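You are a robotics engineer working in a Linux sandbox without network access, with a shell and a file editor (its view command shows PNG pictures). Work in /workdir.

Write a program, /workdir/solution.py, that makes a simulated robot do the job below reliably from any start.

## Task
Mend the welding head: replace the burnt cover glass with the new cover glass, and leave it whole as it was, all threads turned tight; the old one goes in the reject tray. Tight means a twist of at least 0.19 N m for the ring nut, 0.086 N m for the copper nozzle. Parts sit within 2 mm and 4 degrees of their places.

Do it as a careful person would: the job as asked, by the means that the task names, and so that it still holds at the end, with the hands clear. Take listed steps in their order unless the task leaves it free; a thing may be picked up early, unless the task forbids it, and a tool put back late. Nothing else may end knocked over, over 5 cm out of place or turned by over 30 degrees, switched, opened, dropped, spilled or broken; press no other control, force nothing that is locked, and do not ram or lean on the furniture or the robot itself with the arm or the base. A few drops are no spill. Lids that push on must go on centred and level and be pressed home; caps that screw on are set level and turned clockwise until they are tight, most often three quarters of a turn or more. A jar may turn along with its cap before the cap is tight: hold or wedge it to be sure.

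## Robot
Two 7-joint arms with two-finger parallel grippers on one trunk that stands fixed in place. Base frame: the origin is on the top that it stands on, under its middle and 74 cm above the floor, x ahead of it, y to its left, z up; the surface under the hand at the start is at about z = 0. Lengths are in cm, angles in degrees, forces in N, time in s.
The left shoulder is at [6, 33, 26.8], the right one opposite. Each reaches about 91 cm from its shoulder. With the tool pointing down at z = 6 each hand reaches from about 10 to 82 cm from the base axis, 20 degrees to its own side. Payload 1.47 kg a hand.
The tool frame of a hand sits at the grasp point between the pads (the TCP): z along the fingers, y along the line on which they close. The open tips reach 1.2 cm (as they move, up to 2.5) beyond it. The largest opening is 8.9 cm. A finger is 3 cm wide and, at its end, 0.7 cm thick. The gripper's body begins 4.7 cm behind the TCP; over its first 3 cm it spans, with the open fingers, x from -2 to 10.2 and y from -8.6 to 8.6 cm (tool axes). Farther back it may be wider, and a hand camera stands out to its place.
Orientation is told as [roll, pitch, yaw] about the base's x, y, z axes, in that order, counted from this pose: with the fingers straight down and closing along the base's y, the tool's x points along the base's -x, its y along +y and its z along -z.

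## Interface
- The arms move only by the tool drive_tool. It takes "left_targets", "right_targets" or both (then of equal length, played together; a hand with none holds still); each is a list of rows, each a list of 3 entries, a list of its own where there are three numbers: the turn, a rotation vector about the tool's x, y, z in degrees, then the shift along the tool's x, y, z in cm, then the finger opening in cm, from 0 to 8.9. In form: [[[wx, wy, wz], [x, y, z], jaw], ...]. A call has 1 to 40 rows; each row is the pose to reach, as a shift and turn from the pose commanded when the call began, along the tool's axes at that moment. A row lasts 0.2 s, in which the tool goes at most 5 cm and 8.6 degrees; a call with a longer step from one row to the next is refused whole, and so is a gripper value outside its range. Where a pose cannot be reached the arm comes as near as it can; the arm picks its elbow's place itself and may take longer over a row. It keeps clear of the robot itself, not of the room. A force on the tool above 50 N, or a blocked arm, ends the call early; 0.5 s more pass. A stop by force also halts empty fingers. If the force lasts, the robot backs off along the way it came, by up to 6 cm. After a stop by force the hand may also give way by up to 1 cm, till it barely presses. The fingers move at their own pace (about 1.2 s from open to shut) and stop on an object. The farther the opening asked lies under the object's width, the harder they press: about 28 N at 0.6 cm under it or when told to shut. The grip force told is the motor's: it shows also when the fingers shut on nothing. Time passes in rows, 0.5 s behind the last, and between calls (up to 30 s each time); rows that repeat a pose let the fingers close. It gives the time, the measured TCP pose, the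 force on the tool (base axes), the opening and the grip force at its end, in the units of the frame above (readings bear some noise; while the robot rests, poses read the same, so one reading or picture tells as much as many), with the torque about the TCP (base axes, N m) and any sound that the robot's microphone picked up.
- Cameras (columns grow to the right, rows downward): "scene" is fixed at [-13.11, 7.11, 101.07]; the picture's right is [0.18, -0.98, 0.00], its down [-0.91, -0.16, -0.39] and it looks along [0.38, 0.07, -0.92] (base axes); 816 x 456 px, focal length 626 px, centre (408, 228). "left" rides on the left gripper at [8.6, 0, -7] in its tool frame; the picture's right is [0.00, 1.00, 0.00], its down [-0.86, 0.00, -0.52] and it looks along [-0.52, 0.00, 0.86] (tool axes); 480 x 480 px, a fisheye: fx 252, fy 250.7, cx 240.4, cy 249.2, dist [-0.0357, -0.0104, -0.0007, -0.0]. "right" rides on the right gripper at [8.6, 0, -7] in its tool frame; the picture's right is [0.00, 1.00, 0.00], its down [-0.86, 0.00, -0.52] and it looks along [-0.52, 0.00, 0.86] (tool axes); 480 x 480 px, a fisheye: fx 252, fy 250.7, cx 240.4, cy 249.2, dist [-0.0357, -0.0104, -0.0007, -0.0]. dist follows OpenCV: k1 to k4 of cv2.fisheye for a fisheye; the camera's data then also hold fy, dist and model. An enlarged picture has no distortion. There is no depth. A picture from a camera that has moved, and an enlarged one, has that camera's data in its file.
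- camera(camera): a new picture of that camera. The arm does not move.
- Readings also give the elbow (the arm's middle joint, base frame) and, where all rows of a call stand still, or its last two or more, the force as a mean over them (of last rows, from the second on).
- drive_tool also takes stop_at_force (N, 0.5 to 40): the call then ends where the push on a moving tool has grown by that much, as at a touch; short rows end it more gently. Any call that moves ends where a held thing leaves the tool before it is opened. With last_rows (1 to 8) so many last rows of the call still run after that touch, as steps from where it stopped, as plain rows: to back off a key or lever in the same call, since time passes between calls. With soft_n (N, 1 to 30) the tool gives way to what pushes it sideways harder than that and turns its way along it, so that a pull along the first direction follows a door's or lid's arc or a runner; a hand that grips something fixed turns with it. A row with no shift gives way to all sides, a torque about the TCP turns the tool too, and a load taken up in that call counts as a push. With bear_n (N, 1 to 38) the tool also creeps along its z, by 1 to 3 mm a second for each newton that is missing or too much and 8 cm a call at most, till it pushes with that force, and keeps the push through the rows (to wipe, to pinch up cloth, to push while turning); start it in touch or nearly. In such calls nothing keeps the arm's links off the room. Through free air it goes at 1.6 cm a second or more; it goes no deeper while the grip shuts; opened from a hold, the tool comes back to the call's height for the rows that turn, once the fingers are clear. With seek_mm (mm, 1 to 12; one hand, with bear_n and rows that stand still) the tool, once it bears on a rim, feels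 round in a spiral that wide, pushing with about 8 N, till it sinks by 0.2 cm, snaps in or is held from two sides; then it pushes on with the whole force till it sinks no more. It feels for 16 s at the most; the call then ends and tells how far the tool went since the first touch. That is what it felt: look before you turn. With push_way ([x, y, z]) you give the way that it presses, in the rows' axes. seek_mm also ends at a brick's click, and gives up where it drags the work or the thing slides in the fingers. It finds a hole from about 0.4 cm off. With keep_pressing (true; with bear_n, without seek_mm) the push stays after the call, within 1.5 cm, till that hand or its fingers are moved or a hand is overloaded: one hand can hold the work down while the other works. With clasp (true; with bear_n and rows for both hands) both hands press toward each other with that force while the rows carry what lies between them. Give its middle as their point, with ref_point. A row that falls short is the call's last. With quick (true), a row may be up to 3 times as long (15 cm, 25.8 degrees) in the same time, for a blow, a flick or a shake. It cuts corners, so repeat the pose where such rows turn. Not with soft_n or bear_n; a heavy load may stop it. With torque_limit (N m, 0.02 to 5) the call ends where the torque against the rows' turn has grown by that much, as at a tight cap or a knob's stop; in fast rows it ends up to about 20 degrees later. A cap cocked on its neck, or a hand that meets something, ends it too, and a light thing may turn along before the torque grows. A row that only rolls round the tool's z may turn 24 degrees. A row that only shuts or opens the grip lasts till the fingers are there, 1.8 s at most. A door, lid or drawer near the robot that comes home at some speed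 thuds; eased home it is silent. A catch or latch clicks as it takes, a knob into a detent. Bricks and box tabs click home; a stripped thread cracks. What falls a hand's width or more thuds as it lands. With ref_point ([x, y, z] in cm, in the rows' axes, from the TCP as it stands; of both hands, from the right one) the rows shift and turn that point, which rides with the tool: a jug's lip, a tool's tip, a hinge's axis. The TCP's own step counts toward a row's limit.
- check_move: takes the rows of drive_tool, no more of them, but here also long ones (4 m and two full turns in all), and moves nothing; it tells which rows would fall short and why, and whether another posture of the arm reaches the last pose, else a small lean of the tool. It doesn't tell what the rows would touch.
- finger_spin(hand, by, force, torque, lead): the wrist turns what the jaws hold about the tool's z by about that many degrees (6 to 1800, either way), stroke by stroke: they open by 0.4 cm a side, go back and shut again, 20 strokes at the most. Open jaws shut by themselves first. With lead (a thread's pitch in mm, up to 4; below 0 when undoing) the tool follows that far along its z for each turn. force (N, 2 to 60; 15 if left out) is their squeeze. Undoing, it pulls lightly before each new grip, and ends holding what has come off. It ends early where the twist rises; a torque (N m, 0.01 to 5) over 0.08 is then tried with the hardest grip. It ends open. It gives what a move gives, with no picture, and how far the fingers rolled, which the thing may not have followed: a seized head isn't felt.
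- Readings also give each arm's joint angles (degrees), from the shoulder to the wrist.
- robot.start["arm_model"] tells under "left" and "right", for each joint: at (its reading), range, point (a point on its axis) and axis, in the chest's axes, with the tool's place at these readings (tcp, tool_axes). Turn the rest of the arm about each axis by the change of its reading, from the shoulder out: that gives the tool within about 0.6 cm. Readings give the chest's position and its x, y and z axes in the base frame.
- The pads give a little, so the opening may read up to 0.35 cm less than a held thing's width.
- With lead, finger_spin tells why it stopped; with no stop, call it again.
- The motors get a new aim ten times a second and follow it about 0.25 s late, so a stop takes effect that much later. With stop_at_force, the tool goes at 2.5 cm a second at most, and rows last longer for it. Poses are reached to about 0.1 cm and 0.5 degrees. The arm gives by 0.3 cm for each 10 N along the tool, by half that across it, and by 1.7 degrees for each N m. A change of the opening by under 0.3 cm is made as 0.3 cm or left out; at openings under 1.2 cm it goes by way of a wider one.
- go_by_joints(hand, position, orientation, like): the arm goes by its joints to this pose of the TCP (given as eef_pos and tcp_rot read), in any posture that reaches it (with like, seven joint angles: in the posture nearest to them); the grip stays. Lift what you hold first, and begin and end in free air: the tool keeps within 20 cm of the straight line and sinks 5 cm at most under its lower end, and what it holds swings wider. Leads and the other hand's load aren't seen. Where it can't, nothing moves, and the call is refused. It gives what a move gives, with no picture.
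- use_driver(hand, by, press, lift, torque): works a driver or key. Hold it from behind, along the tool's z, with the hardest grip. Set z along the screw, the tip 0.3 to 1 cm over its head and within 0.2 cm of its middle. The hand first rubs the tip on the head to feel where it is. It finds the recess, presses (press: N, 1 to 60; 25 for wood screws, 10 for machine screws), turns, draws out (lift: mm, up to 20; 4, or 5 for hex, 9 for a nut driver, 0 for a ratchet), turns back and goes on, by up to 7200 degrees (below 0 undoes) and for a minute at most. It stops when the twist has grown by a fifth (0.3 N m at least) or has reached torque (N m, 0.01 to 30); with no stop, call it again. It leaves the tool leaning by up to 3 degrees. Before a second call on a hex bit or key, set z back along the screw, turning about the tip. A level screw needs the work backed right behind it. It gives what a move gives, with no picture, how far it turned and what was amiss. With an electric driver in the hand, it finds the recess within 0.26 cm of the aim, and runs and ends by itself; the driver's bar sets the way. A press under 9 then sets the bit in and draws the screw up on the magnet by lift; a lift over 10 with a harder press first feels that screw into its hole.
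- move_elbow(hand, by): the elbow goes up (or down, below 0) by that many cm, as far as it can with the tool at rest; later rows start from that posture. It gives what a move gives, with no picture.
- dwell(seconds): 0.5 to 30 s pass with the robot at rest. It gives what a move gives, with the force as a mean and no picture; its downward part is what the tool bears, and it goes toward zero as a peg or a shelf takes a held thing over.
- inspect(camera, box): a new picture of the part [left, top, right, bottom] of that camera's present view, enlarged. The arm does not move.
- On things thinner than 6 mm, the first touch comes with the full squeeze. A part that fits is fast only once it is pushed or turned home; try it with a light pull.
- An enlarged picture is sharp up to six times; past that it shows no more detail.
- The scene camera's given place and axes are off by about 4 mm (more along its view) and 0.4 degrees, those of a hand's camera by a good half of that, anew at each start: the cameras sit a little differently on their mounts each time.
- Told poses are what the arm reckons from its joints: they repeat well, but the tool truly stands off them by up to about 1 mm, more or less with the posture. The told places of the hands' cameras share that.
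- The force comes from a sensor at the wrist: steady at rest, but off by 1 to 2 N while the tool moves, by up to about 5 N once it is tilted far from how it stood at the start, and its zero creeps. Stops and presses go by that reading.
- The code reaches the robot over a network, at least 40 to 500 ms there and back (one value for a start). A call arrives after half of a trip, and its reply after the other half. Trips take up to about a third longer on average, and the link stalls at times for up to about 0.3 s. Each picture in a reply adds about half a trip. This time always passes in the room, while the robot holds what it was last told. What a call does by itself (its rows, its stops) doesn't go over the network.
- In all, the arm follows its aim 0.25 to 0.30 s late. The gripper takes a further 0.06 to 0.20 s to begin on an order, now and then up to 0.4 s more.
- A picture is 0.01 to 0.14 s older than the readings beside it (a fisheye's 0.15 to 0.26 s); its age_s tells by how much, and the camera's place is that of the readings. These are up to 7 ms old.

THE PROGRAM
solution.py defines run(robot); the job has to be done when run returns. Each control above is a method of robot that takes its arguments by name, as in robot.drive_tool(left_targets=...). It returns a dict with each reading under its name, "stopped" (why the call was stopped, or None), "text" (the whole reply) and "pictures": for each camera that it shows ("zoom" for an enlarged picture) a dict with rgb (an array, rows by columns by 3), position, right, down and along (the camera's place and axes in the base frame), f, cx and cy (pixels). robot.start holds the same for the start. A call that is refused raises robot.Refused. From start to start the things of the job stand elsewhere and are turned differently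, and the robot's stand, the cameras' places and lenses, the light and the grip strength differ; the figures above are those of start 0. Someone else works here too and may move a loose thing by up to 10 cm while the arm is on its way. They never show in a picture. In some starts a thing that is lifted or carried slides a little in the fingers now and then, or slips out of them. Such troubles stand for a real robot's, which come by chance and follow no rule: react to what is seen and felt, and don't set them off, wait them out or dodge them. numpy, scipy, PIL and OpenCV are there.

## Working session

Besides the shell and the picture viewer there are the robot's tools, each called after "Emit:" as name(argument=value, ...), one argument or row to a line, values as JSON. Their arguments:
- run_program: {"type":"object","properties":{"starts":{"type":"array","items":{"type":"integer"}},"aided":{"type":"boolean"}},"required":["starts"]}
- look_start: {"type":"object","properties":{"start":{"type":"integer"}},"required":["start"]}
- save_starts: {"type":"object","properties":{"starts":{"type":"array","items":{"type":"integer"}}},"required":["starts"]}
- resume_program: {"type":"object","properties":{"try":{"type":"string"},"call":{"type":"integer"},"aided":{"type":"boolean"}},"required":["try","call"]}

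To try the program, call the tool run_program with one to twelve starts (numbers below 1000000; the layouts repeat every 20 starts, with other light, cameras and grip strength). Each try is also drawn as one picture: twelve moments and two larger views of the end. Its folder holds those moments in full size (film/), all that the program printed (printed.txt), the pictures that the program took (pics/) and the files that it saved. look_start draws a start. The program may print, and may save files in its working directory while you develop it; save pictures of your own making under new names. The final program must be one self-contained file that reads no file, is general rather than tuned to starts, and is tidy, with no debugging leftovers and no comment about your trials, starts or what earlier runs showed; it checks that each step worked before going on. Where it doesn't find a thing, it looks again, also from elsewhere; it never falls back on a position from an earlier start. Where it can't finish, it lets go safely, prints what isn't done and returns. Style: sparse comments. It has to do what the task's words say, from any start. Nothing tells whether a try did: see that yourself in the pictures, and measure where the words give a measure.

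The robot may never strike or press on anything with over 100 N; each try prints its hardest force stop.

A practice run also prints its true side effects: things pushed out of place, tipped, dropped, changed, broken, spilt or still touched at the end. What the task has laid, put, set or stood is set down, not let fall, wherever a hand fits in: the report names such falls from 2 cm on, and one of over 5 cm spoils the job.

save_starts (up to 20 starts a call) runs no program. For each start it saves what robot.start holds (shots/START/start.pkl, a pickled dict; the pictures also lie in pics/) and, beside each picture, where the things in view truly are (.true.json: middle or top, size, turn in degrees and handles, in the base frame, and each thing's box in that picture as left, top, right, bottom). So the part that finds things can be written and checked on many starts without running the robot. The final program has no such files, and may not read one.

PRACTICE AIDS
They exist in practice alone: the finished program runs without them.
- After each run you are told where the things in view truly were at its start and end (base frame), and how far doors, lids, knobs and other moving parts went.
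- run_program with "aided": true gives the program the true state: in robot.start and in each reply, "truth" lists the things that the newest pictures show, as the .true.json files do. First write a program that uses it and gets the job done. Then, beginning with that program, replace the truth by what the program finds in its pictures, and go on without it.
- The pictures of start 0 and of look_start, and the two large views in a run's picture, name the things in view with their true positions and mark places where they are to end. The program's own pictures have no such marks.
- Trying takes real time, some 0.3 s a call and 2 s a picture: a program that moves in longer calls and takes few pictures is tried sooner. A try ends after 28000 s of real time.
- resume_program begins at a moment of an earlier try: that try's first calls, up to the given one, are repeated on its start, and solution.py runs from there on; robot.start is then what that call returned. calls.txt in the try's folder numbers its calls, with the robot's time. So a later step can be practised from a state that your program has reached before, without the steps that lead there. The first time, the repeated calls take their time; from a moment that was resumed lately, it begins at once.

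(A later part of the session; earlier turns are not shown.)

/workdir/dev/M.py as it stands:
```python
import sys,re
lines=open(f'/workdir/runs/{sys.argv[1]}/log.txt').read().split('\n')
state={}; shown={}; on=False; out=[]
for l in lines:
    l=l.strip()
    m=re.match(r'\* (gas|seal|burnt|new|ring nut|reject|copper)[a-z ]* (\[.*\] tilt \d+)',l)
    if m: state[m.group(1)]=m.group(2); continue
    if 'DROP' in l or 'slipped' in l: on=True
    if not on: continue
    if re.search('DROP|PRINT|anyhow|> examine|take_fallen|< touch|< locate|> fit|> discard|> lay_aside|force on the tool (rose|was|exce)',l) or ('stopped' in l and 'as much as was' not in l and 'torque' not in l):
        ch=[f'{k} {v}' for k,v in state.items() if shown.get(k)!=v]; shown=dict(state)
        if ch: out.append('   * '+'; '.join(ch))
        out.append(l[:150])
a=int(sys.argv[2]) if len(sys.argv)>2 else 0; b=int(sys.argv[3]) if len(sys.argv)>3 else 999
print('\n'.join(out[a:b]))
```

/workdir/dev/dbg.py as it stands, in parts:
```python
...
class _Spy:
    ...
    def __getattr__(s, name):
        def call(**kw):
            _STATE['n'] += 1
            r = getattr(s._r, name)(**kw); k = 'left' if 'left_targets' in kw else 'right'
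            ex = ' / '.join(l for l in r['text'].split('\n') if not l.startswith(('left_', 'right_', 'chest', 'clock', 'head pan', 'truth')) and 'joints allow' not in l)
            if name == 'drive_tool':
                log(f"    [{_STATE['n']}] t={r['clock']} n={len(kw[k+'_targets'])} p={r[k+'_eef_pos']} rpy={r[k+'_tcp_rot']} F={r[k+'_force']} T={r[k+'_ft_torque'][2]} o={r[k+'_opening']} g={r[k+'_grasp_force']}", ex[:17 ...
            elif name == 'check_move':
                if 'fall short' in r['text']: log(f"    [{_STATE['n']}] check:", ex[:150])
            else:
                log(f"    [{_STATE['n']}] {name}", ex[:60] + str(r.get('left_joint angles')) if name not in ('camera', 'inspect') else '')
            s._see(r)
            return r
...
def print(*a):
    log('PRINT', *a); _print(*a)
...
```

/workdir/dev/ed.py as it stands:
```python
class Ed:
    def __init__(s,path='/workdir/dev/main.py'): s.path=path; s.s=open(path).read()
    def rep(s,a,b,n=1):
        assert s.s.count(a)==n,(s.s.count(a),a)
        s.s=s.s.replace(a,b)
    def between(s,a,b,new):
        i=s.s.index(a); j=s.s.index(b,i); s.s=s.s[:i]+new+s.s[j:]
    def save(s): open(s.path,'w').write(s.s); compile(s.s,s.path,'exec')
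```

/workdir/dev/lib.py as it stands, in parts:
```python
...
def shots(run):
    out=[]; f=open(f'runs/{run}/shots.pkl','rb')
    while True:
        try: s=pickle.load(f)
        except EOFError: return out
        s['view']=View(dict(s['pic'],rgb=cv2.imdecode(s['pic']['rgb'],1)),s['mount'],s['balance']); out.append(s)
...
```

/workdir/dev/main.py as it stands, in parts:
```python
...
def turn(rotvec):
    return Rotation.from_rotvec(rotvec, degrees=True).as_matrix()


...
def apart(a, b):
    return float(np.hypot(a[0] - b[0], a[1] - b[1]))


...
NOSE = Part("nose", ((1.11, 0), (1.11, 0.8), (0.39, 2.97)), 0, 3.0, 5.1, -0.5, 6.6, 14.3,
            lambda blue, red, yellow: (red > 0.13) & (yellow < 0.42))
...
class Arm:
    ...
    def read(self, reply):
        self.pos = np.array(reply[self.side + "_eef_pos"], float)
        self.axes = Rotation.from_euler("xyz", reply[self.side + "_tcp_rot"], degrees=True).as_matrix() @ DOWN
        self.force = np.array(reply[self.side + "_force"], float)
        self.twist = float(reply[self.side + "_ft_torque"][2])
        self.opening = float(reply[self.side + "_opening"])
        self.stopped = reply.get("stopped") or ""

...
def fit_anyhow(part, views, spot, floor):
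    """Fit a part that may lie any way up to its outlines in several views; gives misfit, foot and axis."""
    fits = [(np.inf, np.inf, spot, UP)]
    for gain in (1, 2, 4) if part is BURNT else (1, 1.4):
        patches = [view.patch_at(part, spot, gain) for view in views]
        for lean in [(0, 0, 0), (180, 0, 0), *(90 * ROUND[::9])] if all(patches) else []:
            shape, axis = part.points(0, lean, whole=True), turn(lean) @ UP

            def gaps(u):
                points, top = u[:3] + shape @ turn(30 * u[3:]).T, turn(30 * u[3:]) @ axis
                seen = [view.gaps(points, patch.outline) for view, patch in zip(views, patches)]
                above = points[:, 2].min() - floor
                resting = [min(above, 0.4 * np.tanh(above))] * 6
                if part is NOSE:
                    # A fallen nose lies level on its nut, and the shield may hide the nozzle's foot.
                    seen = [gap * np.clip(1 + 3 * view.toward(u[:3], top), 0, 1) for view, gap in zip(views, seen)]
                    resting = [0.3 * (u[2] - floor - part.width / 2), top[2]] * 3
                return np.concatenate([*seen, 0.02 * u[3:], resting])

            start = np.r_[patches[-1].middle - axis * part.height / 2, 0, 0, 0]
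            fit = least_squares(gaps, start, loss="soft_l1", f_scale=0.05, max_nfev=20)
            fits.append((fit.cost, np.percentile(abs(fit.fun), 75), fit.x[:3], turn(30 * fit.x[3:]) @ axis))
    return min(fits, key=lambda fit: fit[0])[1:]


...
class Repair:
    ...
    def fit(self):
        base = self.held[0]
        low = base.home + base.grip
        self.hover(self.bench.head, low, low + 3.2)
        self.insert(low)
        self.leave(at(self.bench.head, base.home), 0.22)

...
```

Emit:
run_program(
  starts=[80,81,82,87,90,94],
  aided=true,
)

```text
start 80: the program ran to its end; ended at 139 s after 117 calls; force stops 0; side effects: none; picture: runs/036_start80/film.png
truly, at the start (base frame, cm): new cover glass middle [27.6, -2.0, 0.8], turned -42.0 degrees; nose cone middle [22.0, 20.0, 11.4], turned -90.0 degrees; spatter shield middle [22.0, 20.0, 13.9], turned -90.0 degrees; ring nut middle [22.0, 20.0, 9.0], turned -90.0 degrees; copper nozzle middle [22.0, 20.0, 15.8], turned -90.0 degrees; reject tray top [16.8, -1.2, 0.4], turned -73.0 degrees; leaflet middle [44.4, 20.9, 13.3], turned -82.0 degrees
truly, at the end (base frame, cm): new cover glass middle [27.6, -2.0, 0.8], turned -42.0 degrees; gas ring middle [6.5, 25.4, 1.5], turned -53.0 degrees; seal ring middle [14.9, 27.3, 7.6], turned -177.0 degrees; nose cone middle [14.9, 27.2, 5.8], turned -177.0 degrees; spatter shield middle [15.0, 27.2, 3.3], turned -177.0 degrees; ring nut middle [14.9, 27.3, 6.0], turned -142.0 degrees; copper nozzle middle [14.9, 27.2, 1.5], turned -177.0 degrees; burnt cover glass middle [22.0, 20.0, 7.7], turned -90.0 degrees; reject tray top [16.8, -1.2, 0.4], turned -73.0 degrees; reject tray middle [16.8, -1.2, 1.3], turned -73.0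 degrees; leaflet middle [44.4, 20.9, 13.3], turned -82.0 degrees
Trying again: the nose slipped out of the fingers
Stopped: the nose is not to be found. Not done: take the nose off; take the rings out; put the burnt glass in the tray; fit the new glass; put the rings back; screw the nose on tight
t 138.7 calls 117

start 81: the program ran to its end; ended at 318 s after 379 calls; force stops 0; side effects: none; picture: runs/036_start81/film.png
truly, at the start (base frame, cm): new cover glass middle [17.8, -18.8, 0.8], turned 64.0 degrees; nose cone middle [27.0, 10.0, 11.4], turned -90.0 degrees; spatter shield middle [27.0, 10.0, 13.9], turned -90.0 degrees; ring nut middle [27.0, 10.0, 9.0], turned -90.0 degrees; copper nozzle middle [27.0, 10.0, 15.8], turned -90.0 degrees; reject tray top [33.3, -10.6, 0.4], turned -154.0 degrees; leaflet middle [53.9, 11.2, 13.3], turned -97.0 degrees; reject tray middle [33.3, -10.6, 1.3], turned -154.0 degrees
truly, at the end (base frame, cm): new cover glass middle [17.8, -18.8, 0.8], turned 64.0 degrees; gas ring middle [27.1, 10.0, 8.7], turned -91.0 degrees; seal ring middle [27.0, 10.0, 9.7], turned -89.0 degrees; spatter shield middle [37.0, -22.0, 6.3], turned -151.0 degrees; ring nut middle [37.0, -22.0, 2.3], turned 164.0 degrees; copper nozzle middle [37.0, -22.0, 8.1], turned -151.0 degrees; burnt cover glass middle [27.0, 10.0, 7.7], turned -91.0 degrees; reject tray top [33.3, -10.6, 0.4], turned -154.0 degrees; reject tray middle [33.3, -10.6, 1.3], turned -154.0 degrees; leaflet middle [53.9, 11.2, 13.3], turned -97.0 degrees
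Trying again: the nose slipped out of the fingers
Stopped: the hand cannot get to [27. 10.]. Not done: take the rings out; put the burnt glass in the tray; fit the new glass; put the rings back; screw the nose on tight
t 317.6 calls 379

start 82: the program ran to its end; ended at 476 s after 952 calls; force stops 0; side effects: none; picture: runs/036_start82/film.png
truly, at the start (base frame, cm): new cover glass middle [12.1, 0.9, 0.8], turned 85.0 degrees; nose cone middle [27.0, 25.0, 11.4], turned -90.0 degrees; spatter shield middle [27.0, 25.0, 13.9], turned -90.0 degrees; ring nut middle [27.0, 25.0, 9.0], turned -90.0 degrees; copper nozzle middle [27.0, 25.0, 15.8], turned -90.0 degrees; reject tray top [21.6, 7.5, 0.4], turned -84.0 degrees; leaflet middle [51.1, 30.2, 13.3], turned -71.0 degrees; reject tray middle [21.6, 7.5, 1.3], turned -84.0 degrees
truly, at the end (base frame, cm): new cover glass middle [12.1, 0.9, 0.8], turned 85.0 degrees; gas ring middle [24.4, 38.1, 0.8], turned -154.0 degrees; seal ring middle [39.3, 31.7, 0.8], turned 17.0 degrees; nose cone middle [33.0, 42.5, 2.5], turned 157.0 degrees; spatter shield middle [32.0, 40.2, 2.5], turned 157.0 degrees; ring nut middle [33.1, 42.9, 2.6], turned -24.0 degrees; copper nozzle middle [31.4, 38.5, 2.5], turned 157.0 degrees; burnt cover glass middle [27.0, 24.9, 8.4], turned -48.0 degrees; reject tray top [21.6, 7.5, 0.4], turned -84.0 degrees; leaflet middle [53.0, 31.0, 13.3], turned -75.0 degrees; reject tray middle [21.6, 7.5, 1.3], turned -84.0 degrees
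Trying again: the nose slipped out of the fingers
Trying again: the nose is not between the fingers
Trying again: the nose is not between the fingers
Trying again: the nose is not between the fingers
Trying again: the nose is not between the fingers
Trying again: the nose is not between the fingers
Trying again: the nose is not between the fingers
Trying again: the nose is not between the fingers
Stopped: the nose cannot be stood up. Not done: take the nose off; take the rings out; put the burnt glass in the tray; fit the new glass; put the rings back; screw the nose on tight
t 475.8 calls 952

start 87: the program ran to its end; ended at 146 s after 182 calls; force stops 0; side effects: none; picture: runs/036_start87/film.png
truly, at the start (base frame, cm): new cover glass middle [39.8, 0.4, 0.8], turned 147.0 degrees; nose cone middle [32.0, 20.0, 11.4], turned -90.0 degrees; spatter shield middle [32.0, 20.0, 13.9], turned -90.0 degrees; ring nut middle [32.0, 20.0, 9.0], turned -90.0 degrees; copper nozzle middle [32.0, 20.0, 15.8], turned -90.0 degrees; reject tray top [40.9, -13.4, 0.4], turned -86.0 degrees; leaflet middle [62.2, 27.5, 13.3], turned -87.0 degrees; reject tray middle [40.9, -13.4, 1.3], turned -86.0 degrees
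truly, at the end (base frame, cm): new cover glass middle [39.8, 0.4, 0.8], turned 147.0 degrees; gas ring middle [32.0, 20.0, 8.7], turned -92.0 degrees; seal ring middle [32.0, 20.0, 9.7], turned -96.0 degrees; nose cone middle [49.2, 34.2, 2.5], turned -42.0 degrees; spatter shield middle [47.5, 32.4, 2.4], turned -42.0 degrees; ring nut middle [49.8, 34.8, 2.6], turned -40.0 degrees; copper nozzle middle [46.3, 31.1, 2.4], turned -42.0 degrees; burnt cover glass middle [32.0, 20.0, 7.7], turned -91.0 degrees; reject tray top [40.9, -13.4, 0.4], turned -86.0 degrees; reject tray middle [40.9, -13.4, 1.3], turned -86.0 degrees
Trying again: the nose slipped out of the fingers
Stopped: the nose is not to be found. Not done: take the nose off; take the rings out; put the burnt glass in the tray; fit the new glass; put the rings back; screw the nose on tight
t 146.2 calls 182

start 90: the program ran to its end; ended at 358 s after 240 calls; force stops 0; side effects: none; picture: runs/036_start90/film.png
truly, at the start (base frame, cm): new cover glass middle [29.9, -11.0, 0.8], turned -23.0 degrees; nose cone middle [22.0, 10.0, 11.4], turned -90.0 degrees; spatter shield middle [22.0, 10.0, 13.9], turned -90.0 degrees; ring nut middle [22.0, 10.0, 9.0], turned -90.0 degrees; copper nozzle middle [22.0, 10.0, 15.8], turned -90.0 degrees; reject tray top [13.7, -17.8, 0.4], turned -72.0 degrees; leaflet middle [48.5, 17.2, 13.3], turned -103.0 degrees
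truly, at the end (base frame, cm): new cover glass middle [29.9, -11.0, 0.8], turned -23.0 degrees; gas ring middle [28.6, 22.1, 0.8], turned 14.0 degrees; nose cone middle [30.7, -24.5, 2.5], turned -29.0 degrees; spatter shield middle [29.4, -26.6, 2.4], turned -29.0 degrees; ring nut middle [31.2, -23.7, 2.6], turned 150.0 degrees; copper nozzle middle [28.5, -28.2, 2.4], turned -29.0 degrees; burnt cover glass middle [34.7, 14.1, 1.5], turned 96.0 degrees; reject tray top [13.7, -17.8, 0.4], turned -72.0 degrees; reject tray middle [13.7, -17.8, 1.3], turned -72.0 degrees
Trying again: the nose slipped out of the fingers
Trying again: the nose is not between the fingers
Trying again: the nose is not between the fingers
Trying again: the nose is not between the fingers
Trying again: the nose is not between the fingers
Trying again: the nose is not between the fingers
Trying again: the nose is not between the fingers
Stopped: the nose cannot be stood up. Not done: take the nose off; take the rings out; put the burnt glass in the tray; fit the new glass; put the rings back; screw the nose on tight
t 357.8 calls 240

start 94: the program ran to its end; ended at 195 s after 183 calls; force stops 0; side effects: none; picture: runs/036_start94/film.png
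truly, at the start (base frame, cm): new cover glass middle [4.6, 10.3, 0.8], turned 76.0 degrees; nose cone middle [12.0, 20.0, 11.4], turned -90.0 degrees; spatter shield middle [12.0, 20.0, 13.9], turned -90.0 degrees; ring nut middle [12.0, 20.0, 9.0], turned -90.0 degrees; copper nozzle middle [12.0, 20.0, 15.8], turned -90.0 degrees; reject tray top [12.6, 0.5, 0.4], turned -90.0 degrees; leaflet middle [38.3, 17.9, 13.3], turned -94.0 degrees; bench bin middle [43.0, 62.0, 4.3], turned -90.0 degrees
truly, at the end (base frame, cm): new cover glass middle [4.6, 10.3, 0.8], turned 76.0 degrees; nose cone middle [11.9, 20.0, 11.4], turned -85.0 degrees; spatter shield middle [11.9, 20.0, 13.9], turned -85.0 degrees; ring nut middle [12.0, 20.0, 9.5], turned -37.0 degrees; copper nozzle middle [11.9, 20.0, 15.8], turned -85.0 degrees; reject tray top [12.6, 0.5, 0.4], turned -90.0 degrees; reject tray middle [12.6, 0.5, 1.3], turned -90.0 degrees; leaflet middle [38.3, 17.9, 13.3], turned -94.0 degrees
Trying again: the nose slipped out of the fingers
Stopped: the nose is not to be found. Not done: take the nose off; take the rings out; put the burnt glass in the tray; fit the new glass; put the rings back; screw the nose on tight
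t 194.6 calls 183
```

```bash
cd /workdir; echo 94; awk '/DROP/{f=1} f' runs/036_start94/log.txt | grep -v "^    \[\|spatter\|cone" | cut -c1-170 | head -34; echo 81;  tail -42 runs/036_start81/log.txt | cut -c1-200 | grep -v "spatter\|cone" | uniq -f1 | head -30
```

```text
94
DROP nose [-0.11820849  0.86390233  0.        ] [11.9  20.63 20.51]
        * ring nut [10.7, 21.2, 12.3] tilt 10 yaw -47.0
        * copper nozzle [10.3, 21.6, 18.3] tilt 6 yaw -92.0
        * copper nozzle [10.3, 21.7, 18.3] tilt 6 yaw -92.0
        * ring nut [10.8, 21.1, 12.4] tilt 6 yaw -46.0
        * copper nozzle [10.8, 21.2, 18.5] tilt 2 yaw -91.0
> lose ((nose))
PRINT Trying again: the nose slipped out of the fingers
> back_off (nose)
        * ring nut [10.7, 21.2, 12.1] tilt 14 yaw -46.0
        * copper nozzle [9.9, 22.0, 18.2] tilt 10 yaw -92.0
        * copper nozzle [10.0, 22.0, 18.2] tilt 10 yaw -92.0
> close_in (nose)
> stand_up (nose)
> locate (nose)
        * gas ring [12.0, 20.0, 8.7] tilt 0 yaw -90.0
        * seal ring [12.0, 19.9, 9.7] tilt 0 yaw -90.0
        * burnt cover glass [12.0, 20.0, 7.7] tilt 0 yaw -90.0
> traces (view, nose)
< traces  = ([14.08  5.8   6.1 ], [14.21  5.81  6.1 ], [14.21  5.66  5.7 ], [14.34  5.66  5.7 ], [14.34  5.51  5.3 ], [14.47  5.52  5.3 ])
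> examine (nose, [14.08  5.8   6.1 ])
> hover ([14.08  5.8   6.1 ], 19, 21, ())
        * seal ring [12.0, 20.0, 9.7] tilt 0 yaw -83.0
        * ring nut [12.0, 20.0, 9.5] tilt 0 yaw -37.0
        * copper nozzle [11.9, 20.0, 15.8] tilt 0 yaw -85.0
      standing nose None
> hover ([14.08  5.8   6.1 ], 19, 21, (0.00))
      standing nose None
> traces (view, nose)
< traces  = ([11.03 23.08 11.  ], [11.03 23.08 11.  ], [10.95 23.08 11.  ], [10.95 23.08 11.  ], [10.18 26.65  6.1 ], [10.18 26.65  6.1 ], [10.09 26.65  6.1 ], [10.09 26.
> examine (nose, [11.03 23.08 11.  ])
> hover ([11.03 23.08 11.  ], 19, 21, ())
> examine (nose, [10.18 26.65  6.1 ])
> hover ([10.18 26.65  6.1 ], 19, 21, ())
81
    [341] check: right hand would fall short: row 5, 6, 7, 8, 9, 10, 11 (row 5: joint 1 at its end (1 is at the shoulder); short by 6.3 cm and 0.0 degrees; another pos
    [342] check: right hand would fall short: row 3, 4, 5, 6, 7 (row 3: joint 6, 7 at its end (1 is at the shoulder); short by 3.7 cm and 10.0 degrees; another posture
    [343] check: right hand would fall short: row 2, 3, 4, 5, 6 (row 2: joint 6, 7 at its end (1 is at the shoulder); short by 3.3 cm and 9.0 degrees; another posture 
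    [344] check: right hand would fall short: row 6, 7, 8, 9, 10, 11 (row 6: joint 6, 7 at its end (1 is at the shoulder); short by 0.1 cm and 20.0 degrees; another po
    [345] check: right hand would fall short: row 5, 6, 7, 8, 9, 10 (row 5: joint 1 at its end (1 is at the shoulder); short by 6.3 cm and 0.0 degrees; another posture
    [346] check: right hand would fall short: row 1, 2, 3, 4, 5, 6 (row 1: joint 6, 7 at its end (1 is at the shoulder); short by 0.5 cm and 2.0 degrees; another postu
    [347] check: right hand would fall short: row 2, 3, 4, 5, 6, 7 (row 2: joint 6, 7 at its end (1 is at the shoulder); short by 0.6 cm and 3.0 degrees; another postu
    [348] check: right hand would fall short: row 6, 7, 8, 9, 10, 11, 12 (row 6: joint 6, 7 at its end (1 is at the shoulder); short by 0.1 cm and 20.0 degrees; anothe
    [349] check: right hand would fall short: row 5, 6, 7, 8, 9, 10, 11 (row 5: joint 1 at its end (1 is at the shoulder); short by 6.3 cm and 0.0 degrees; another pos
    [350] check: right hand would fall short: row 4, 5, 6, 7 (row 4: joint 6, 7 at its end (1 is at the shoulder); short by 6.6 cm and 16.0 degrees; another posture of
    [351] check: right hand would fall short: row 3, 4, 5, 6 (row 3: joint 6, 7 at its end (1 is at the shoulder); short by 6.7 cm and 16.0 degrees; another posture of
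    [352] check: right hand would fall short: row 6, 7, 8, 9, 10, 11 (row 6: joint 6, 7 at its end (1 is at the shoulder); short by 0.2 cm and 10.0 degrees; another po
    [353] check: right hand would fall short: row 5, 6, 7, 8, 9, 10 (row 5: joint 1 at its end (1 is at the shoulder); short by 6.3 cm and 0.0 degrees; another posture
    [354] check: right hand would fall short: row 1, 2, 3, 4, 5, 6 (row 1: joint 6, 7 at its end (1 is at the shoulder); short by 1.6 cm and 7.0 degrees; another postu
    [355] check: right hand would fall short: row 2, 3, 4, 5, 6, 7 (row 2: joint 6, 7 at its end (1 is at the shoulder); short by 1.6 cm and 7.0 degrees; another postu
    [356] check: right hand would fall short: row 6, 7, 8, 9, 10, 11, 12, 13 (row 6: joint 6, 7 at its end (1 is at the shoulder); short by 0.2 cm and 14.0 degrees; an
    [357] check: right hand would fall short: row 5, 6, 7, 8, 9, 10, 11, 12 (row 5: joint 1 at its end (1 is at the shoulder); short by 6.3 cm and 0.0 degrees; another
    [358] check: right hand would fall short: row 4, 5, 6, 7 (row 4: joint 6, 7 at its end (1 is at the shoulder); short by 1.8 cm and 3.0 degrees; another posture of 
    [359] check: right hand would fall short: row 3, 4, 5, 6 (row 3: joint 6, 7 at its end (1 is at the shoulder); short by 1.7 cm and 3.0 degrees; another posture of 
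    [360] check: right hand would fall short: row 6, 7, 8, 9, 10 (row 6: joint 6, 7 at its end (1 is at the shoulder); short by 0.1 cm and 20.0 degrees; another postur
    [361] check: right hand would fall short: row 5, 6, 7, 8, 9 (row 5: joint 1 at its end (1 is at the shoulder); short by 6.3 cm and 0.0 degrees; another posture of 
    [362] check: right hand would fall short: row 1, 2, 3, 4, 5, 6 (row 1: joint 6, 7 at its end (1 is at the shoulder); short by 2.4 cm and 11.0 degrees; another post
    [363] check: right hand would fall short: row 2, 3, 4, 5, 6, 7 (row 2: joint 6, 7 at its end (1 is at the shoulder); short by 2.5 cm and 12.0 degrees; another post
    [364] check: right hand would fall short: row 6, 7, 8, 9, 10, 11, 12, 13 (row 6: joint 6, 7 at its end (1 is at the shoulder); short by 0.1 cm and 20.0 degrees; an
    [365] check: right hand would fall short: row 5, 6, 7, 8, 9, 10, 11, 12 (row 5: joint 1 at its end (1 is at the shoulder); short by 6.3 cm and 0.0 degrees; another
    [366] check: right hand would fall short: row 5, 6, 7 (row 5: joint 1, 7 at its end (1 is at the shoulder); short by 6.0 cm and 7.0 degrees; another posture of the
    [367] check: right hand would fall short: row 4, 5, 6 (row 4: joint 1, 7 at its end (1 is at the shoulder); short by 6.0 cm and 7.0 degrees; another posture of the
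    [368] check: right hand would fall short: row 6, 7, 8, 9, 10 (row 6: joint 6, 7 at its end (1 is at the shoulder); short by 0.1 cm and 5.0 degrees; another posture
    [369] check: right hand would fall short: row 5, 6, 7, 8, 9 (row 5: joint 1 at its end (1 is at the shoulder); short by 6.3 cm and 0.0 degrees; another posture of 
    [370] check: right hand would fall short: row 5, 6, 7 (row 5: joint 1 at its end (1 is at the shoulder); short by 5.9 cm and 5.0 degrees; another posture of the ar
```

```bash
cd /workdir; python3 dev/M.py 036_start90 0 26; echo; python3 dev/M.py 036_start82 0 22
```

```text
   * new [29.9, -11.0, 0.8] tilt 0; ring nut [22.4, 9.9, 16.6] tilt 0; copper [22.4, 9.9, 21.1] tilt 0; reject [13.7, -17.8, 1.3] tilt 0
DROP nose [ 0.41707054 -0.05896341  0.        ] [22.37  9.9  20.59]
   * ring nut [36.7, 19.0, 2.6] tilt 90; copper [37.3, 24.3, 2.4] tilt 90
PRINT Trying again: the nose slipped out of the fingers
   * gas [28.6, 22.1, 0.8] tilt 180; burnt [34.7, 14.1, 1.5] tilt 90
> examine (nose, [31.56 13.47  6.1 ])
anyhow nose 0.083 ([35.21 15.86  2.27], [-0.24 -0.97 -0.03])
< locate  = ([35.21 15.86  2.27], [-0.24 -0.97 -0.03])
> take_fallen (nose, [35.21 15.86  2.27], [-0.24 -0.97 -0.03])
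   * ring nut [36.1, 19.1, 8.3] tilt 90; copper [37.1, 24.5, 7.8] tilt 95
< take_fallen  = (180, -1.63)
   * ring nut [31.2, -23.8, 2.6] tilt 92; copper [28.5, -28.3, 2.4] tilt 92
< touch_down  = -0.93
   * ring nut [31.2, -23.7, 2.6] tilt 90; copper [28.5, -28.2, 2.4] tilt 91
> examine (nose, [ 28.2  -28.63   5.3 ])
anyhow nose 0.012 ([ 29.13 -26.85   2.54], [-0.52 -0.86 -0.01])
< locate  = ([ 29.13 -26.85   2.54], [-0.52 -0.86 -0.01])
> take_fallen (nose, [ 29.13 -26.85   2.54], [-0.52 -0.86 -0.01])
PRINT Trying again: the nose is not between the fingers
> examine (nose, [ 27.86 -29.13   5.3 ])
anyhow nose 0.013 ([ 29.16 -26.85   2.52], [-0.51 -0.86 -0.01])
< locate  = ([ 29.16 -26.85   2.52], [-0.51 -0.86 -0.01])
> take_fallen (nose, [ 29.16 -26.85   2.52], [-0.51 -0.86 -0.01])
PRINT Trying again: the nose is not between the fingers
> examine (nose, [ 27.85 -29.17   5.3 ])
anyhow nose 0.023 ([ 29.16 -26.86   2.47], [-0.51 -0.86 -0.03])

   * new [12.1, 0.9, 0.8] tilt 0; ring nut [27.7, 25.2, 16.6] tilt 0; copper [27.7, 25.2, 21.2] tilt 0; reject [21.6, 7.5, 1.3] tilt 0
DROP nose [0.748582 0.12552  0.      ] [27.64 25.18 20.47]
   * ring nut [33.1, 42.9, 2.6] tilt 90; copper [31.4, 38.5, 2.5] tilt 90
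PRINT Trying again: the nose slipped out of the fingers
   * gas [24.4, 38.1, 0.8] tilt 0; seal [39.3, 31.7, 0.8] tilt 0; burnt [27.0, 24.9, 8.4] tilt 90
> examine (nose, [35.25 30.4   6.1 ])
> examine (nose, [36.14 27.53  6.1 ])
> examine (nose, [28.75 27.26 11.  ])
anyhow nose 0.094 ([27.29 23.4   9.07], [-0.34  0.94  0.05])
anyhow nose 0.079 ([26.69 26.68  8.62], [ 0.31 -0.95  0.03])
< locate  = ([26.69 26.68  8.62], [ 0.31 -0.95  0.03])
> take_fallen (nose, [26.69 26.68  8.62], [ 0.31 -0.95  0.03])
PRINT Trying again: the nose is not between the fingers
> examine (nose, [35.31 33.23  5.7 ])
> examine (nose, [36.06 27.45  6.1 ])
> examine (nose, [30.   35.64  5.7 ])
> examine (nose, [28.76 27.   11.  ])
anyhow nose 0.068 ([27.39 23.34  8.87], [-0.33  0.94  0.04])
< locate  = ([27.39 23.34  8.87], [-0.33  0.94  0.04])
> take_fallen (nose, [27.39 23.34  8.87], [-0.33  0.94  0.04])
PRINT Trying again: the nose is not between the fingers
> examine (nose, [37.42 25.19  5.7 ])
```

```bash
cd /workdir; grep -B9 -m1 "not between" runs/036_start90/log.txt | cut -c1-250; echo; grep -n "DROP\|PRINT\|> take_f\|> set_down_t\|> hover\|> lay" runs/036_start81/log.txt | tail -22 | cut -c1-120; grep "^    \[.*t=" runs/036_start81/log.txt | tail -32 | cut -c1-130
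```

```text
> take_fallen (nose, [ 29.13 -26.85   2.54], [-0.52 -0.86 -0.01])
    [122] t=158.0 n=1 p=[24.95, -0.0, 36.0] rpy=[-0.1, 0.0, 0.0] F=[-0.5, 0.6, -0.2] T=0.0 o=7.71 g=0.1 
    [124] t=163.4 n=23 p=[27.96, -14.05, 21.83] rpy=[-9.2, 8.0, -169.0] F=[-0.4, 0.9, 0.1] T=-0.03 o=7.71 g=0.1 
    [125] t=168.2 n=19 p=[30.21, -25.05, 10.83] rpy=[0.0, -21.9, 59.9] F=[-0.6, 0.7, 0.2] T=-0.06 o=7.71 g=0.1 
    [126] t=169.0 n=3 p=[30.23, -25.04, 10.85] rpy=[0.0, -21.9, 60.0] F=[-0.5, 0.7, 0.1] T=-0.06 o=7.71 g=0.1 right hand out of reach, approached as far as the arm can: row 1 (row 1: the arm would meet the robot's body; short by 1.3 cm and 0.0 degree
    [127] t=171.1 n=35 p=[30.21, -25.03, 9.94] rpy=[0.0, -21.9, 60.0] F=[-0.4, 0.7, -0.2] T=-0.04 o=7.71 g=0.0 right hand out of reach, approached as far as the arm can: row 7 (row 7: the arm would meet the robot's body; short by 0.5 cm and 0.0 degre
    [128] t=172.1 n=2 p=[30.23, -25.03, 10.22] rpy=[0.0, -21.9, 60.0] F=[-0.3, 0.5, -0.3] T=-0.04 o=7.74 g=0.1 
    [129] t=173.5 n=1 p=[30.23, -25.03, 10.21] rpy=[0.0, -21.9, 60.0] F=[-0.3, 0.5, -0.2] T=-0.04 o=4.45 g=0.0 
    [130] t=174.7 n=1 p=[30.23, -25.03, 10.21] rpy=[0.0, -21.9, 60.0] F=[-0.3, 0.4, -0.3] T=-0.02 o=6.37 g=0.3 
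PRINT Trying again: the nose is not between the fingers

94:DROP nose [-0.94441939  0.05100824  0.        ] [26.07  9.95 20.53]
108:PRINT Trying again: the nose slipped out of the fingers
122:> hover ([32.8  -4.12  5.7 ], 19, 21, ())
126:> hover ([32.8  -4.12  5.7 ], 19, 21, (0.00))
131:> hover ([11.33  4.33  5.7 ], 19, 21, ())
135:> hover ([9.36 3.76 5.7 ], 19, 21, (-15.00))
145:> take_fallen (nose, [11.18  2.56  2.49], [-0.71  0.71 -0.01])
164:> set_down_turned (180, -22.80)
210:> hover ([ 25.18 -19.17   5.3 ], 19, 21, ())
214:> hover ([ 24.9 -20.3   5.3], 19, 21, (0.00))
224:> take_fallen (nose, [ 26.41 -21.6    2.54], [-0.51  0.86  0.  ])
242:> set_down_turned (0, 67.93)
278:> hover ([ 41.83 -23.62   5.3 ], 19, 21, ())
314:> hover ([ 42.36 -23.61   5.3 ], 19, 21, (-120.00))
341:> hover ([ 42.66 -23.     6.6 ], 6.10, 14.20, ())
382:> lay_aside ()
383:> hover ([23. -4.  0.], 6.10, 21)
426:> hover ([ 37. -22.   0.], 6.10, 21)
477:> hover ([ 37.  -22.    6.6], 6.10, 14.20, ())
509:> hover ([27.01  9.99  9.5 ], 11.10, 16.90, ())
550:PRINT Stopped: the hand cannot get to [27. 10.]. Not done: take the rings out; put the burnt glass in the tray; fit 
554:PRINT t 317.6 calls 379
    [127] t=185.0 n=9 p=[24.98, 0.04, 35.94] rpy=[-0.2, -0.1, -0.1] F=[0.3, -0.6, 0.3] T=0.0 o=6.24 g=0.1 
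    [129] t=186.9 n=1 p=[24.99, -0.0, 35.92] rpy=[-0.1, -0.1, -0.2] F=[0.3, -0.6, 0.3] T=0.0 o=7.63 g=0.0 
    [131] t=190.4 n=12 p=[27.44, -23.45, 10.8] rpy=[-0.1, -22.0, -60.1] F=[0.3, -0.5, 0.1] T=-0.01 o=7.63 g=0.1 
    [132] t=192.8 n=3 p=[27.48, -23.44, 6.74] rpy=[-0.1, -22.0, -60.0] F=[0.2, -0.1, 0.2] T=-0.01 o=7.63 g=0.0 
    [133] t=196.6 n=15 p=[27.51, -23.41, 3.75] rpy=[0.0, -22.0, -60.0] F=[0.1, -0.4, 0.3] T=0.01 o=7.63 g=0.1 
    [134] t=198.7 n=1 p=[27.51, -23.41, 3.76] rpy=[0.0, -22.0, -60.1] F=[0.0, -0.4, 0.5] T=0.01 o=5.09 g=21.9 
    [135] t=200.3 n=4 p=[27.48, -23.42, 10.75] rpy=[-0.1, -22.0, -60.0] F=[0.5, -0.8, -2.4] T=-0.01 o=5.09 g=21.7 
    [136] t=201.7 n=3 p=[27.5, -23.45, 10.8] rpy=[0.2, 0.2, -59.9] F=[0.4, -0.3, -2.5] T=-0.01 o=5.09 g=22.6 
    [138] t=205.2 n=11 p=[40.99, -23.97, 13.93] rpy=[0.0, 0.1, -139.9] F=[0.6, -0.4, -2.3] T=0.0 o=5.09 g=22.1 
    [139] t=208.0 n=10 p=[40.98, -23.97, 13.93] rpy=[0.1, 67.8, -139.8] F=[0.5, -0.8, -1.9] T=0.13 o=5.09 g=22.0 
    [140] t=211.8 n=5 p=[41.02, -24.0, 7.69] rpy=[0.1, 67.8, -139.9] F=[0.2, -0.8, -2.3] T=0.11 o=5.09 g=22.2 right hand out of re
    [141] t=213.2 n=1 p=[41.03, -24.01, 7.68] rpy=[0.1, 67.8, -139.9] F=[0.4, -0.8, 0.4] T=0.11 o=6.24 g=0.0 
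    [142] t=215.2 n=4 p=[40.96, -24.03, 13.99] rpy=[0.1, 67.8, -139.8] F=[0.6, -0.6, 0.4] T=0.1 o=6.24 g=0.0 
    [143] t=217.8 n=9 p=[41.04, -24.01, 14.0] rpy=[0.0, 0.1, -140.0] F=[0.4, -0.6, 0.3] T=0.0 o=6.24 g=0.2 
    [144] t=218.8 n=1 p=[41.02, -24.02, 13.97] rpy=[-0.1, 0.2, -140.0] F=[0.3, -0.6, 0.4] T=0.0 o=6.24 g=0.1 
    [179] t=230.6 n=4 p=[41.78, -23.66, 20.98] rpy=[0.0, 0.4, -119.9] F=[0.4, -0.6, 0.1] T=-0.01 o=6.24 g=0.1 
    [202] t=239.8 n=9 p=[42.37, -23.65, 20.94] rpy=[0.1, 0.2, 180.0] F=[0.1, -0.6, 0.2] T=-0.01 o=6.24 g=0.0 
    [233] t=251.8 n=11 p=[42.62, -22.97, 14.16] rpy=[-0.1, 0.3, -104.8] F=[0.4, -0.5, 0.2] T=0.0 o=6.24 g=0.1 
    [234] t=252.9 n=2 p=[42.6, -23.02, 9.59] rpy=[0.0, 0.1, -104.9] F=[0.6, -0.4, 0.6] T=0.0 o=6.24 g=0.1 
    [235] t=255.2 n=7 p=[42.64, -22.99, 6.05] rpy=[-0.1, 0.2, -104.9] F=[0.7, -0.5, 0.2] T=-0.01 o=6.24 g=0.2 
    [236] t=257.3 n=1 p=[42.64, -22.98, 6.07] rpy=[0.0, 0.2, -104.9] F=[0.5, -0.6, 0.4] T=0.0 o=5.21 g=28.0 
    [237] t=259.1 n=5 p=[42.59, -23.06, 14.17] rpy=[0.0, 0.2, -104.9] F=[0.2, -0.4, -2.5] T=0.0 o=5.21 g=27.6 
    [303] t=279.1 n=4 p=[36.97, -22.05, 20.94] rpy=[0.0, 0.2, -105.0] F=[0.7, -0.7, -2.1] T=0.0 o=5.21 g=27.1 
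    [305] t=280.8 n=2 p=[36.96, -22.02, 20.95] rpy=[0.0, 0.2, -104.9] F=[0.7, -0.6, -2.2] T=0.0 o=5.21 g=27.0 
    [306] t=286.9 n=10 p=[36.99, -21.99, 7.38] rpy=[0.0, 0.2, -104.9] F=[0.4, -0.6, -2.4] T=0.0 o=5.21 g=27.5 
    [307] t=289.4 n=13 p=[36.94, -22.01, 6.06] rpy=[0.0, 0.2, -104.9] F=[0.2, -0.1, 0.2] T=0.01 o=5.21 g=27.8 stopped in row 9 (ri
    [308] t=290.8 n=1 p=[36.94, -22.02, 6.06] rpy=[0.0, 0.2, -104.9] F=[0.5, -0.4, 0.0] T=0.01 o=6.31 g=0.0 
    [309] t=292.6 n=5 p=[36.92, -22.02, 14.24] rpy=[0.0, 0.2, -104.9] F=[0.5, -0.5, 0.1] T=-0.01 o=6.31 g=0.0 
    [335] t=301.0 n=2 p=[36.92, -22.01, 14.22] rpy=[0.0, 0.2, -104.9] F=[0.3, -0.5, 0.1] T=-0.01 o=6.31 g=0.1 
    [337] t=302.9 n=1 p=[36.92, -22.01, 14.21] rpy=[0.0, 0.2, -104.9] F=[0.4, -0.5, 0.2] T=0.0 o=4.25 g=0.1 
    [378] t=315.6 n=1 p=[36.92, -22.01, 14.21] rpy=[0.0, 0.2, -104.9] F=[0.3, -0.5, 0.2] T=0.0 o=5.45 g=0.0 
    [379] t=317.6 n=8 p=[36.88, -21.98, 27.16] rpy=[0.2, 0.3, -105.3] F=[0.2, -0.1, 0.3] T=0.0 o=5.45 g=0.1 right hand out of reac
```

```bash
cd /workdir; python3 - <<'E'
exec(open('dev/ed.py').read())
e=Ed('/workdir/dev/dbg.py')
e.rep('''g={r[k+'_grasp_force']}", ex[:170])''','''g={r[k+'_grasp_force']} J={[round(j) for j in r[k+'_joint angles']]}", ex[:170])''')
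e.save()
E
cat > solution.py <<'E'
def run(robot):
    print(robot.start['right_joint angles'], robot.start['right_eef_pos'], robot.start['right_elbow'])
    print([j['range'] for j in robot.start['arm_model']['right']['joints']] if 'arm_model' in robot.start and 'joints' in robot.start['arm_model']['right'] else '')
    try:
        r = robot.go_by_joints(hand='right', position=[28, -16, 36], orientation=[0, 0, 0], like=[49.0, -3.6, 5.6, 91.2, 0.3, 92.5, -125.4])
        print(r['text'][:200], r['right_joint angles'], r['clock'] - robot.start['clock'])
    except robot.Refused as e: print('refused', e)
E
```

```text
(no output)
```

Emit:
resume_program(
  try="036_start81",
  call=337,
)

```text
start 81: the program ran to its end; ended at 308 s after 1 calls; force stops 0; side effects: none; picture: runs/037_start81/film.png
truly, at the start (base frame, cm): new cover glass middle [17.8, -18.8, 0.8], turned 64.0 degrees; nose cone middle [27.0, 10.0, 11.4], turned -90.0 degrees; spatter shield middle [27.0, 10.0, 13.9], turned -90.0 degrees; ring nut middle [27.0, 10.0, 9.0], turned -90.0 degrees; copper nozzle middle [27.0, 10.0, 15.8], turned -90.0 degrees; reject tray top [33.3, -10.6, 0.4], turned -154.0 degrees; leaflet middle [53.9, 11.2, 13.3], turned -97.0 degrees; reject tray middle [33.3, -10.6, 1.3], turned -154.0 degrees
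truly, at the end (base frame, cm): new cover glass middle [17.8, -18.8, 0.8], turned 64.0 degrees; gas ring middle [27.1, 10.0, 8.7], turned -91.0 degrees; seal ring middle [27.0, 10.0, 9.7], turned -89.0 degrees; spatter shield middle [37.0, -22.0, 6.3], turned -151.0 degrees; ring nut middle [37.0, -22.0, 2.3], turned 164.0 degrees; copper nozzle middle [37.0, -22.0, 8.1], turned -151.0 degrees; burnt cover glass middle [27.0, 10.0, 7.7], turned -91.0 degrees; reject tray top [33.3, -10.6, 0.4], turned -154.0 degrees; reject tray middle [33.3, -10.6, 1.3], turned -154.0 degrees
[134.1, -65.8, -78.0, 130.8, 115.9, -82.7, -169.3] [36.9, -22.03, 14.2] [28.01, -48.32, 39.8]

clock: 307.9
left_eef_pos: [-26.23, 59.93, 42.18]
left_tcp_rot: [0.1, -0.2, 0.0]
left_force: [-0.5, -0.2, 0.4]
left_ft_torque: [0.03, -0.08, -0.01]
left_opening: 8.88
left_grasp_force: 0.1
left_joint  [54.3, -39.4, -10.8, 128.4, -6.7, 90.3, -134.2] 5.0
```

```bash
cd /workdir; python3 - <<'E'
exec(open('dev/ed.py').read())
e=Ed()
e.rep('''            fits.append((fit.cost, np.percentile(abs(fit.fun), 75), fit.x[:3], turn(30 * fit.x[3:]) @ axis))''',
'''            misfit = np.percentile(abs(fit.fun[fit.fun != 0]), 75)
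            fits.append((fit.cost, misfit, fit.x[:3], turn(30 * fit.x[3:]) @ axis))''')
e.save()
E
cat > dev/t19.py <<'E'
exec(open('/workdir/dev/lib.py').read())
for run in sys.argv[1:]:
    S=[s for s in shots(run) if s['kind']=='close' and len(s['args'])>1 and s['truth'].get('copper nozzle',[0,0])[1]>80][:12]
    out=[]
    for a,b in list(zip(S,S[1:])):
        if apart(a['args'][0],b['args'][0])>4: continue
        m,f,ax=fit_anyhow(NOSE,[a['view'],b['view']],b['args'][0],0 if b['args'][0][2]<8 else 5.7)
        c=np.array(b['truth']['copper nozzle'][0])
        out.append(f"{m:.3f}{'+' if np.linalg.norm(f+1.5*ax-c)<1 else '-'}")
    print(run,*out)
E
python3 dev/t19.py 030_start57 030_start59 030_start42 030_start43 036_start90 036_start82 036_start81 031_start57 031_start43
```

```text
030_start57 0.041+ 0.024+ 0.046+ 0.047+ 0.030+ 0.040+ 0.048+ 0.027+ 0.049+ 0.044+ 0.030+
030_start59 0.035+ 0.029+ 0.023+ 0.027+ 0.021+ 0.024+ 0.032+ 0.024+ 0.021+ 0.026+ 0.023+
030_start42 0.057+ 0.025+ 0.058+ 0.039+ 0.021+ 0.027+ 0.037+ 0.028+ 0.059+ 0.035+ 0.022+
030_start43 0.026+ 0.020+ 0.018+ 0.021+ 0.017+ 0.026+ 0.029+ 0.020+ 0.024+ 0.031+ 0.029+
036_start90 0.126- 0.023+ 0.026+ 0.024+ 0.022+ 0.028+ 0.026+ 0.025+ 0.022+ 0.024+
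036_start82 0.192- 0.213- 0.090- 0.175- inf- inf-
036_start81 inf- 0.053+ 0.025+
031_start57 0.395- 0.225- 0.236- inf- 0.416- 0.026+
031_start43 0.037+
```

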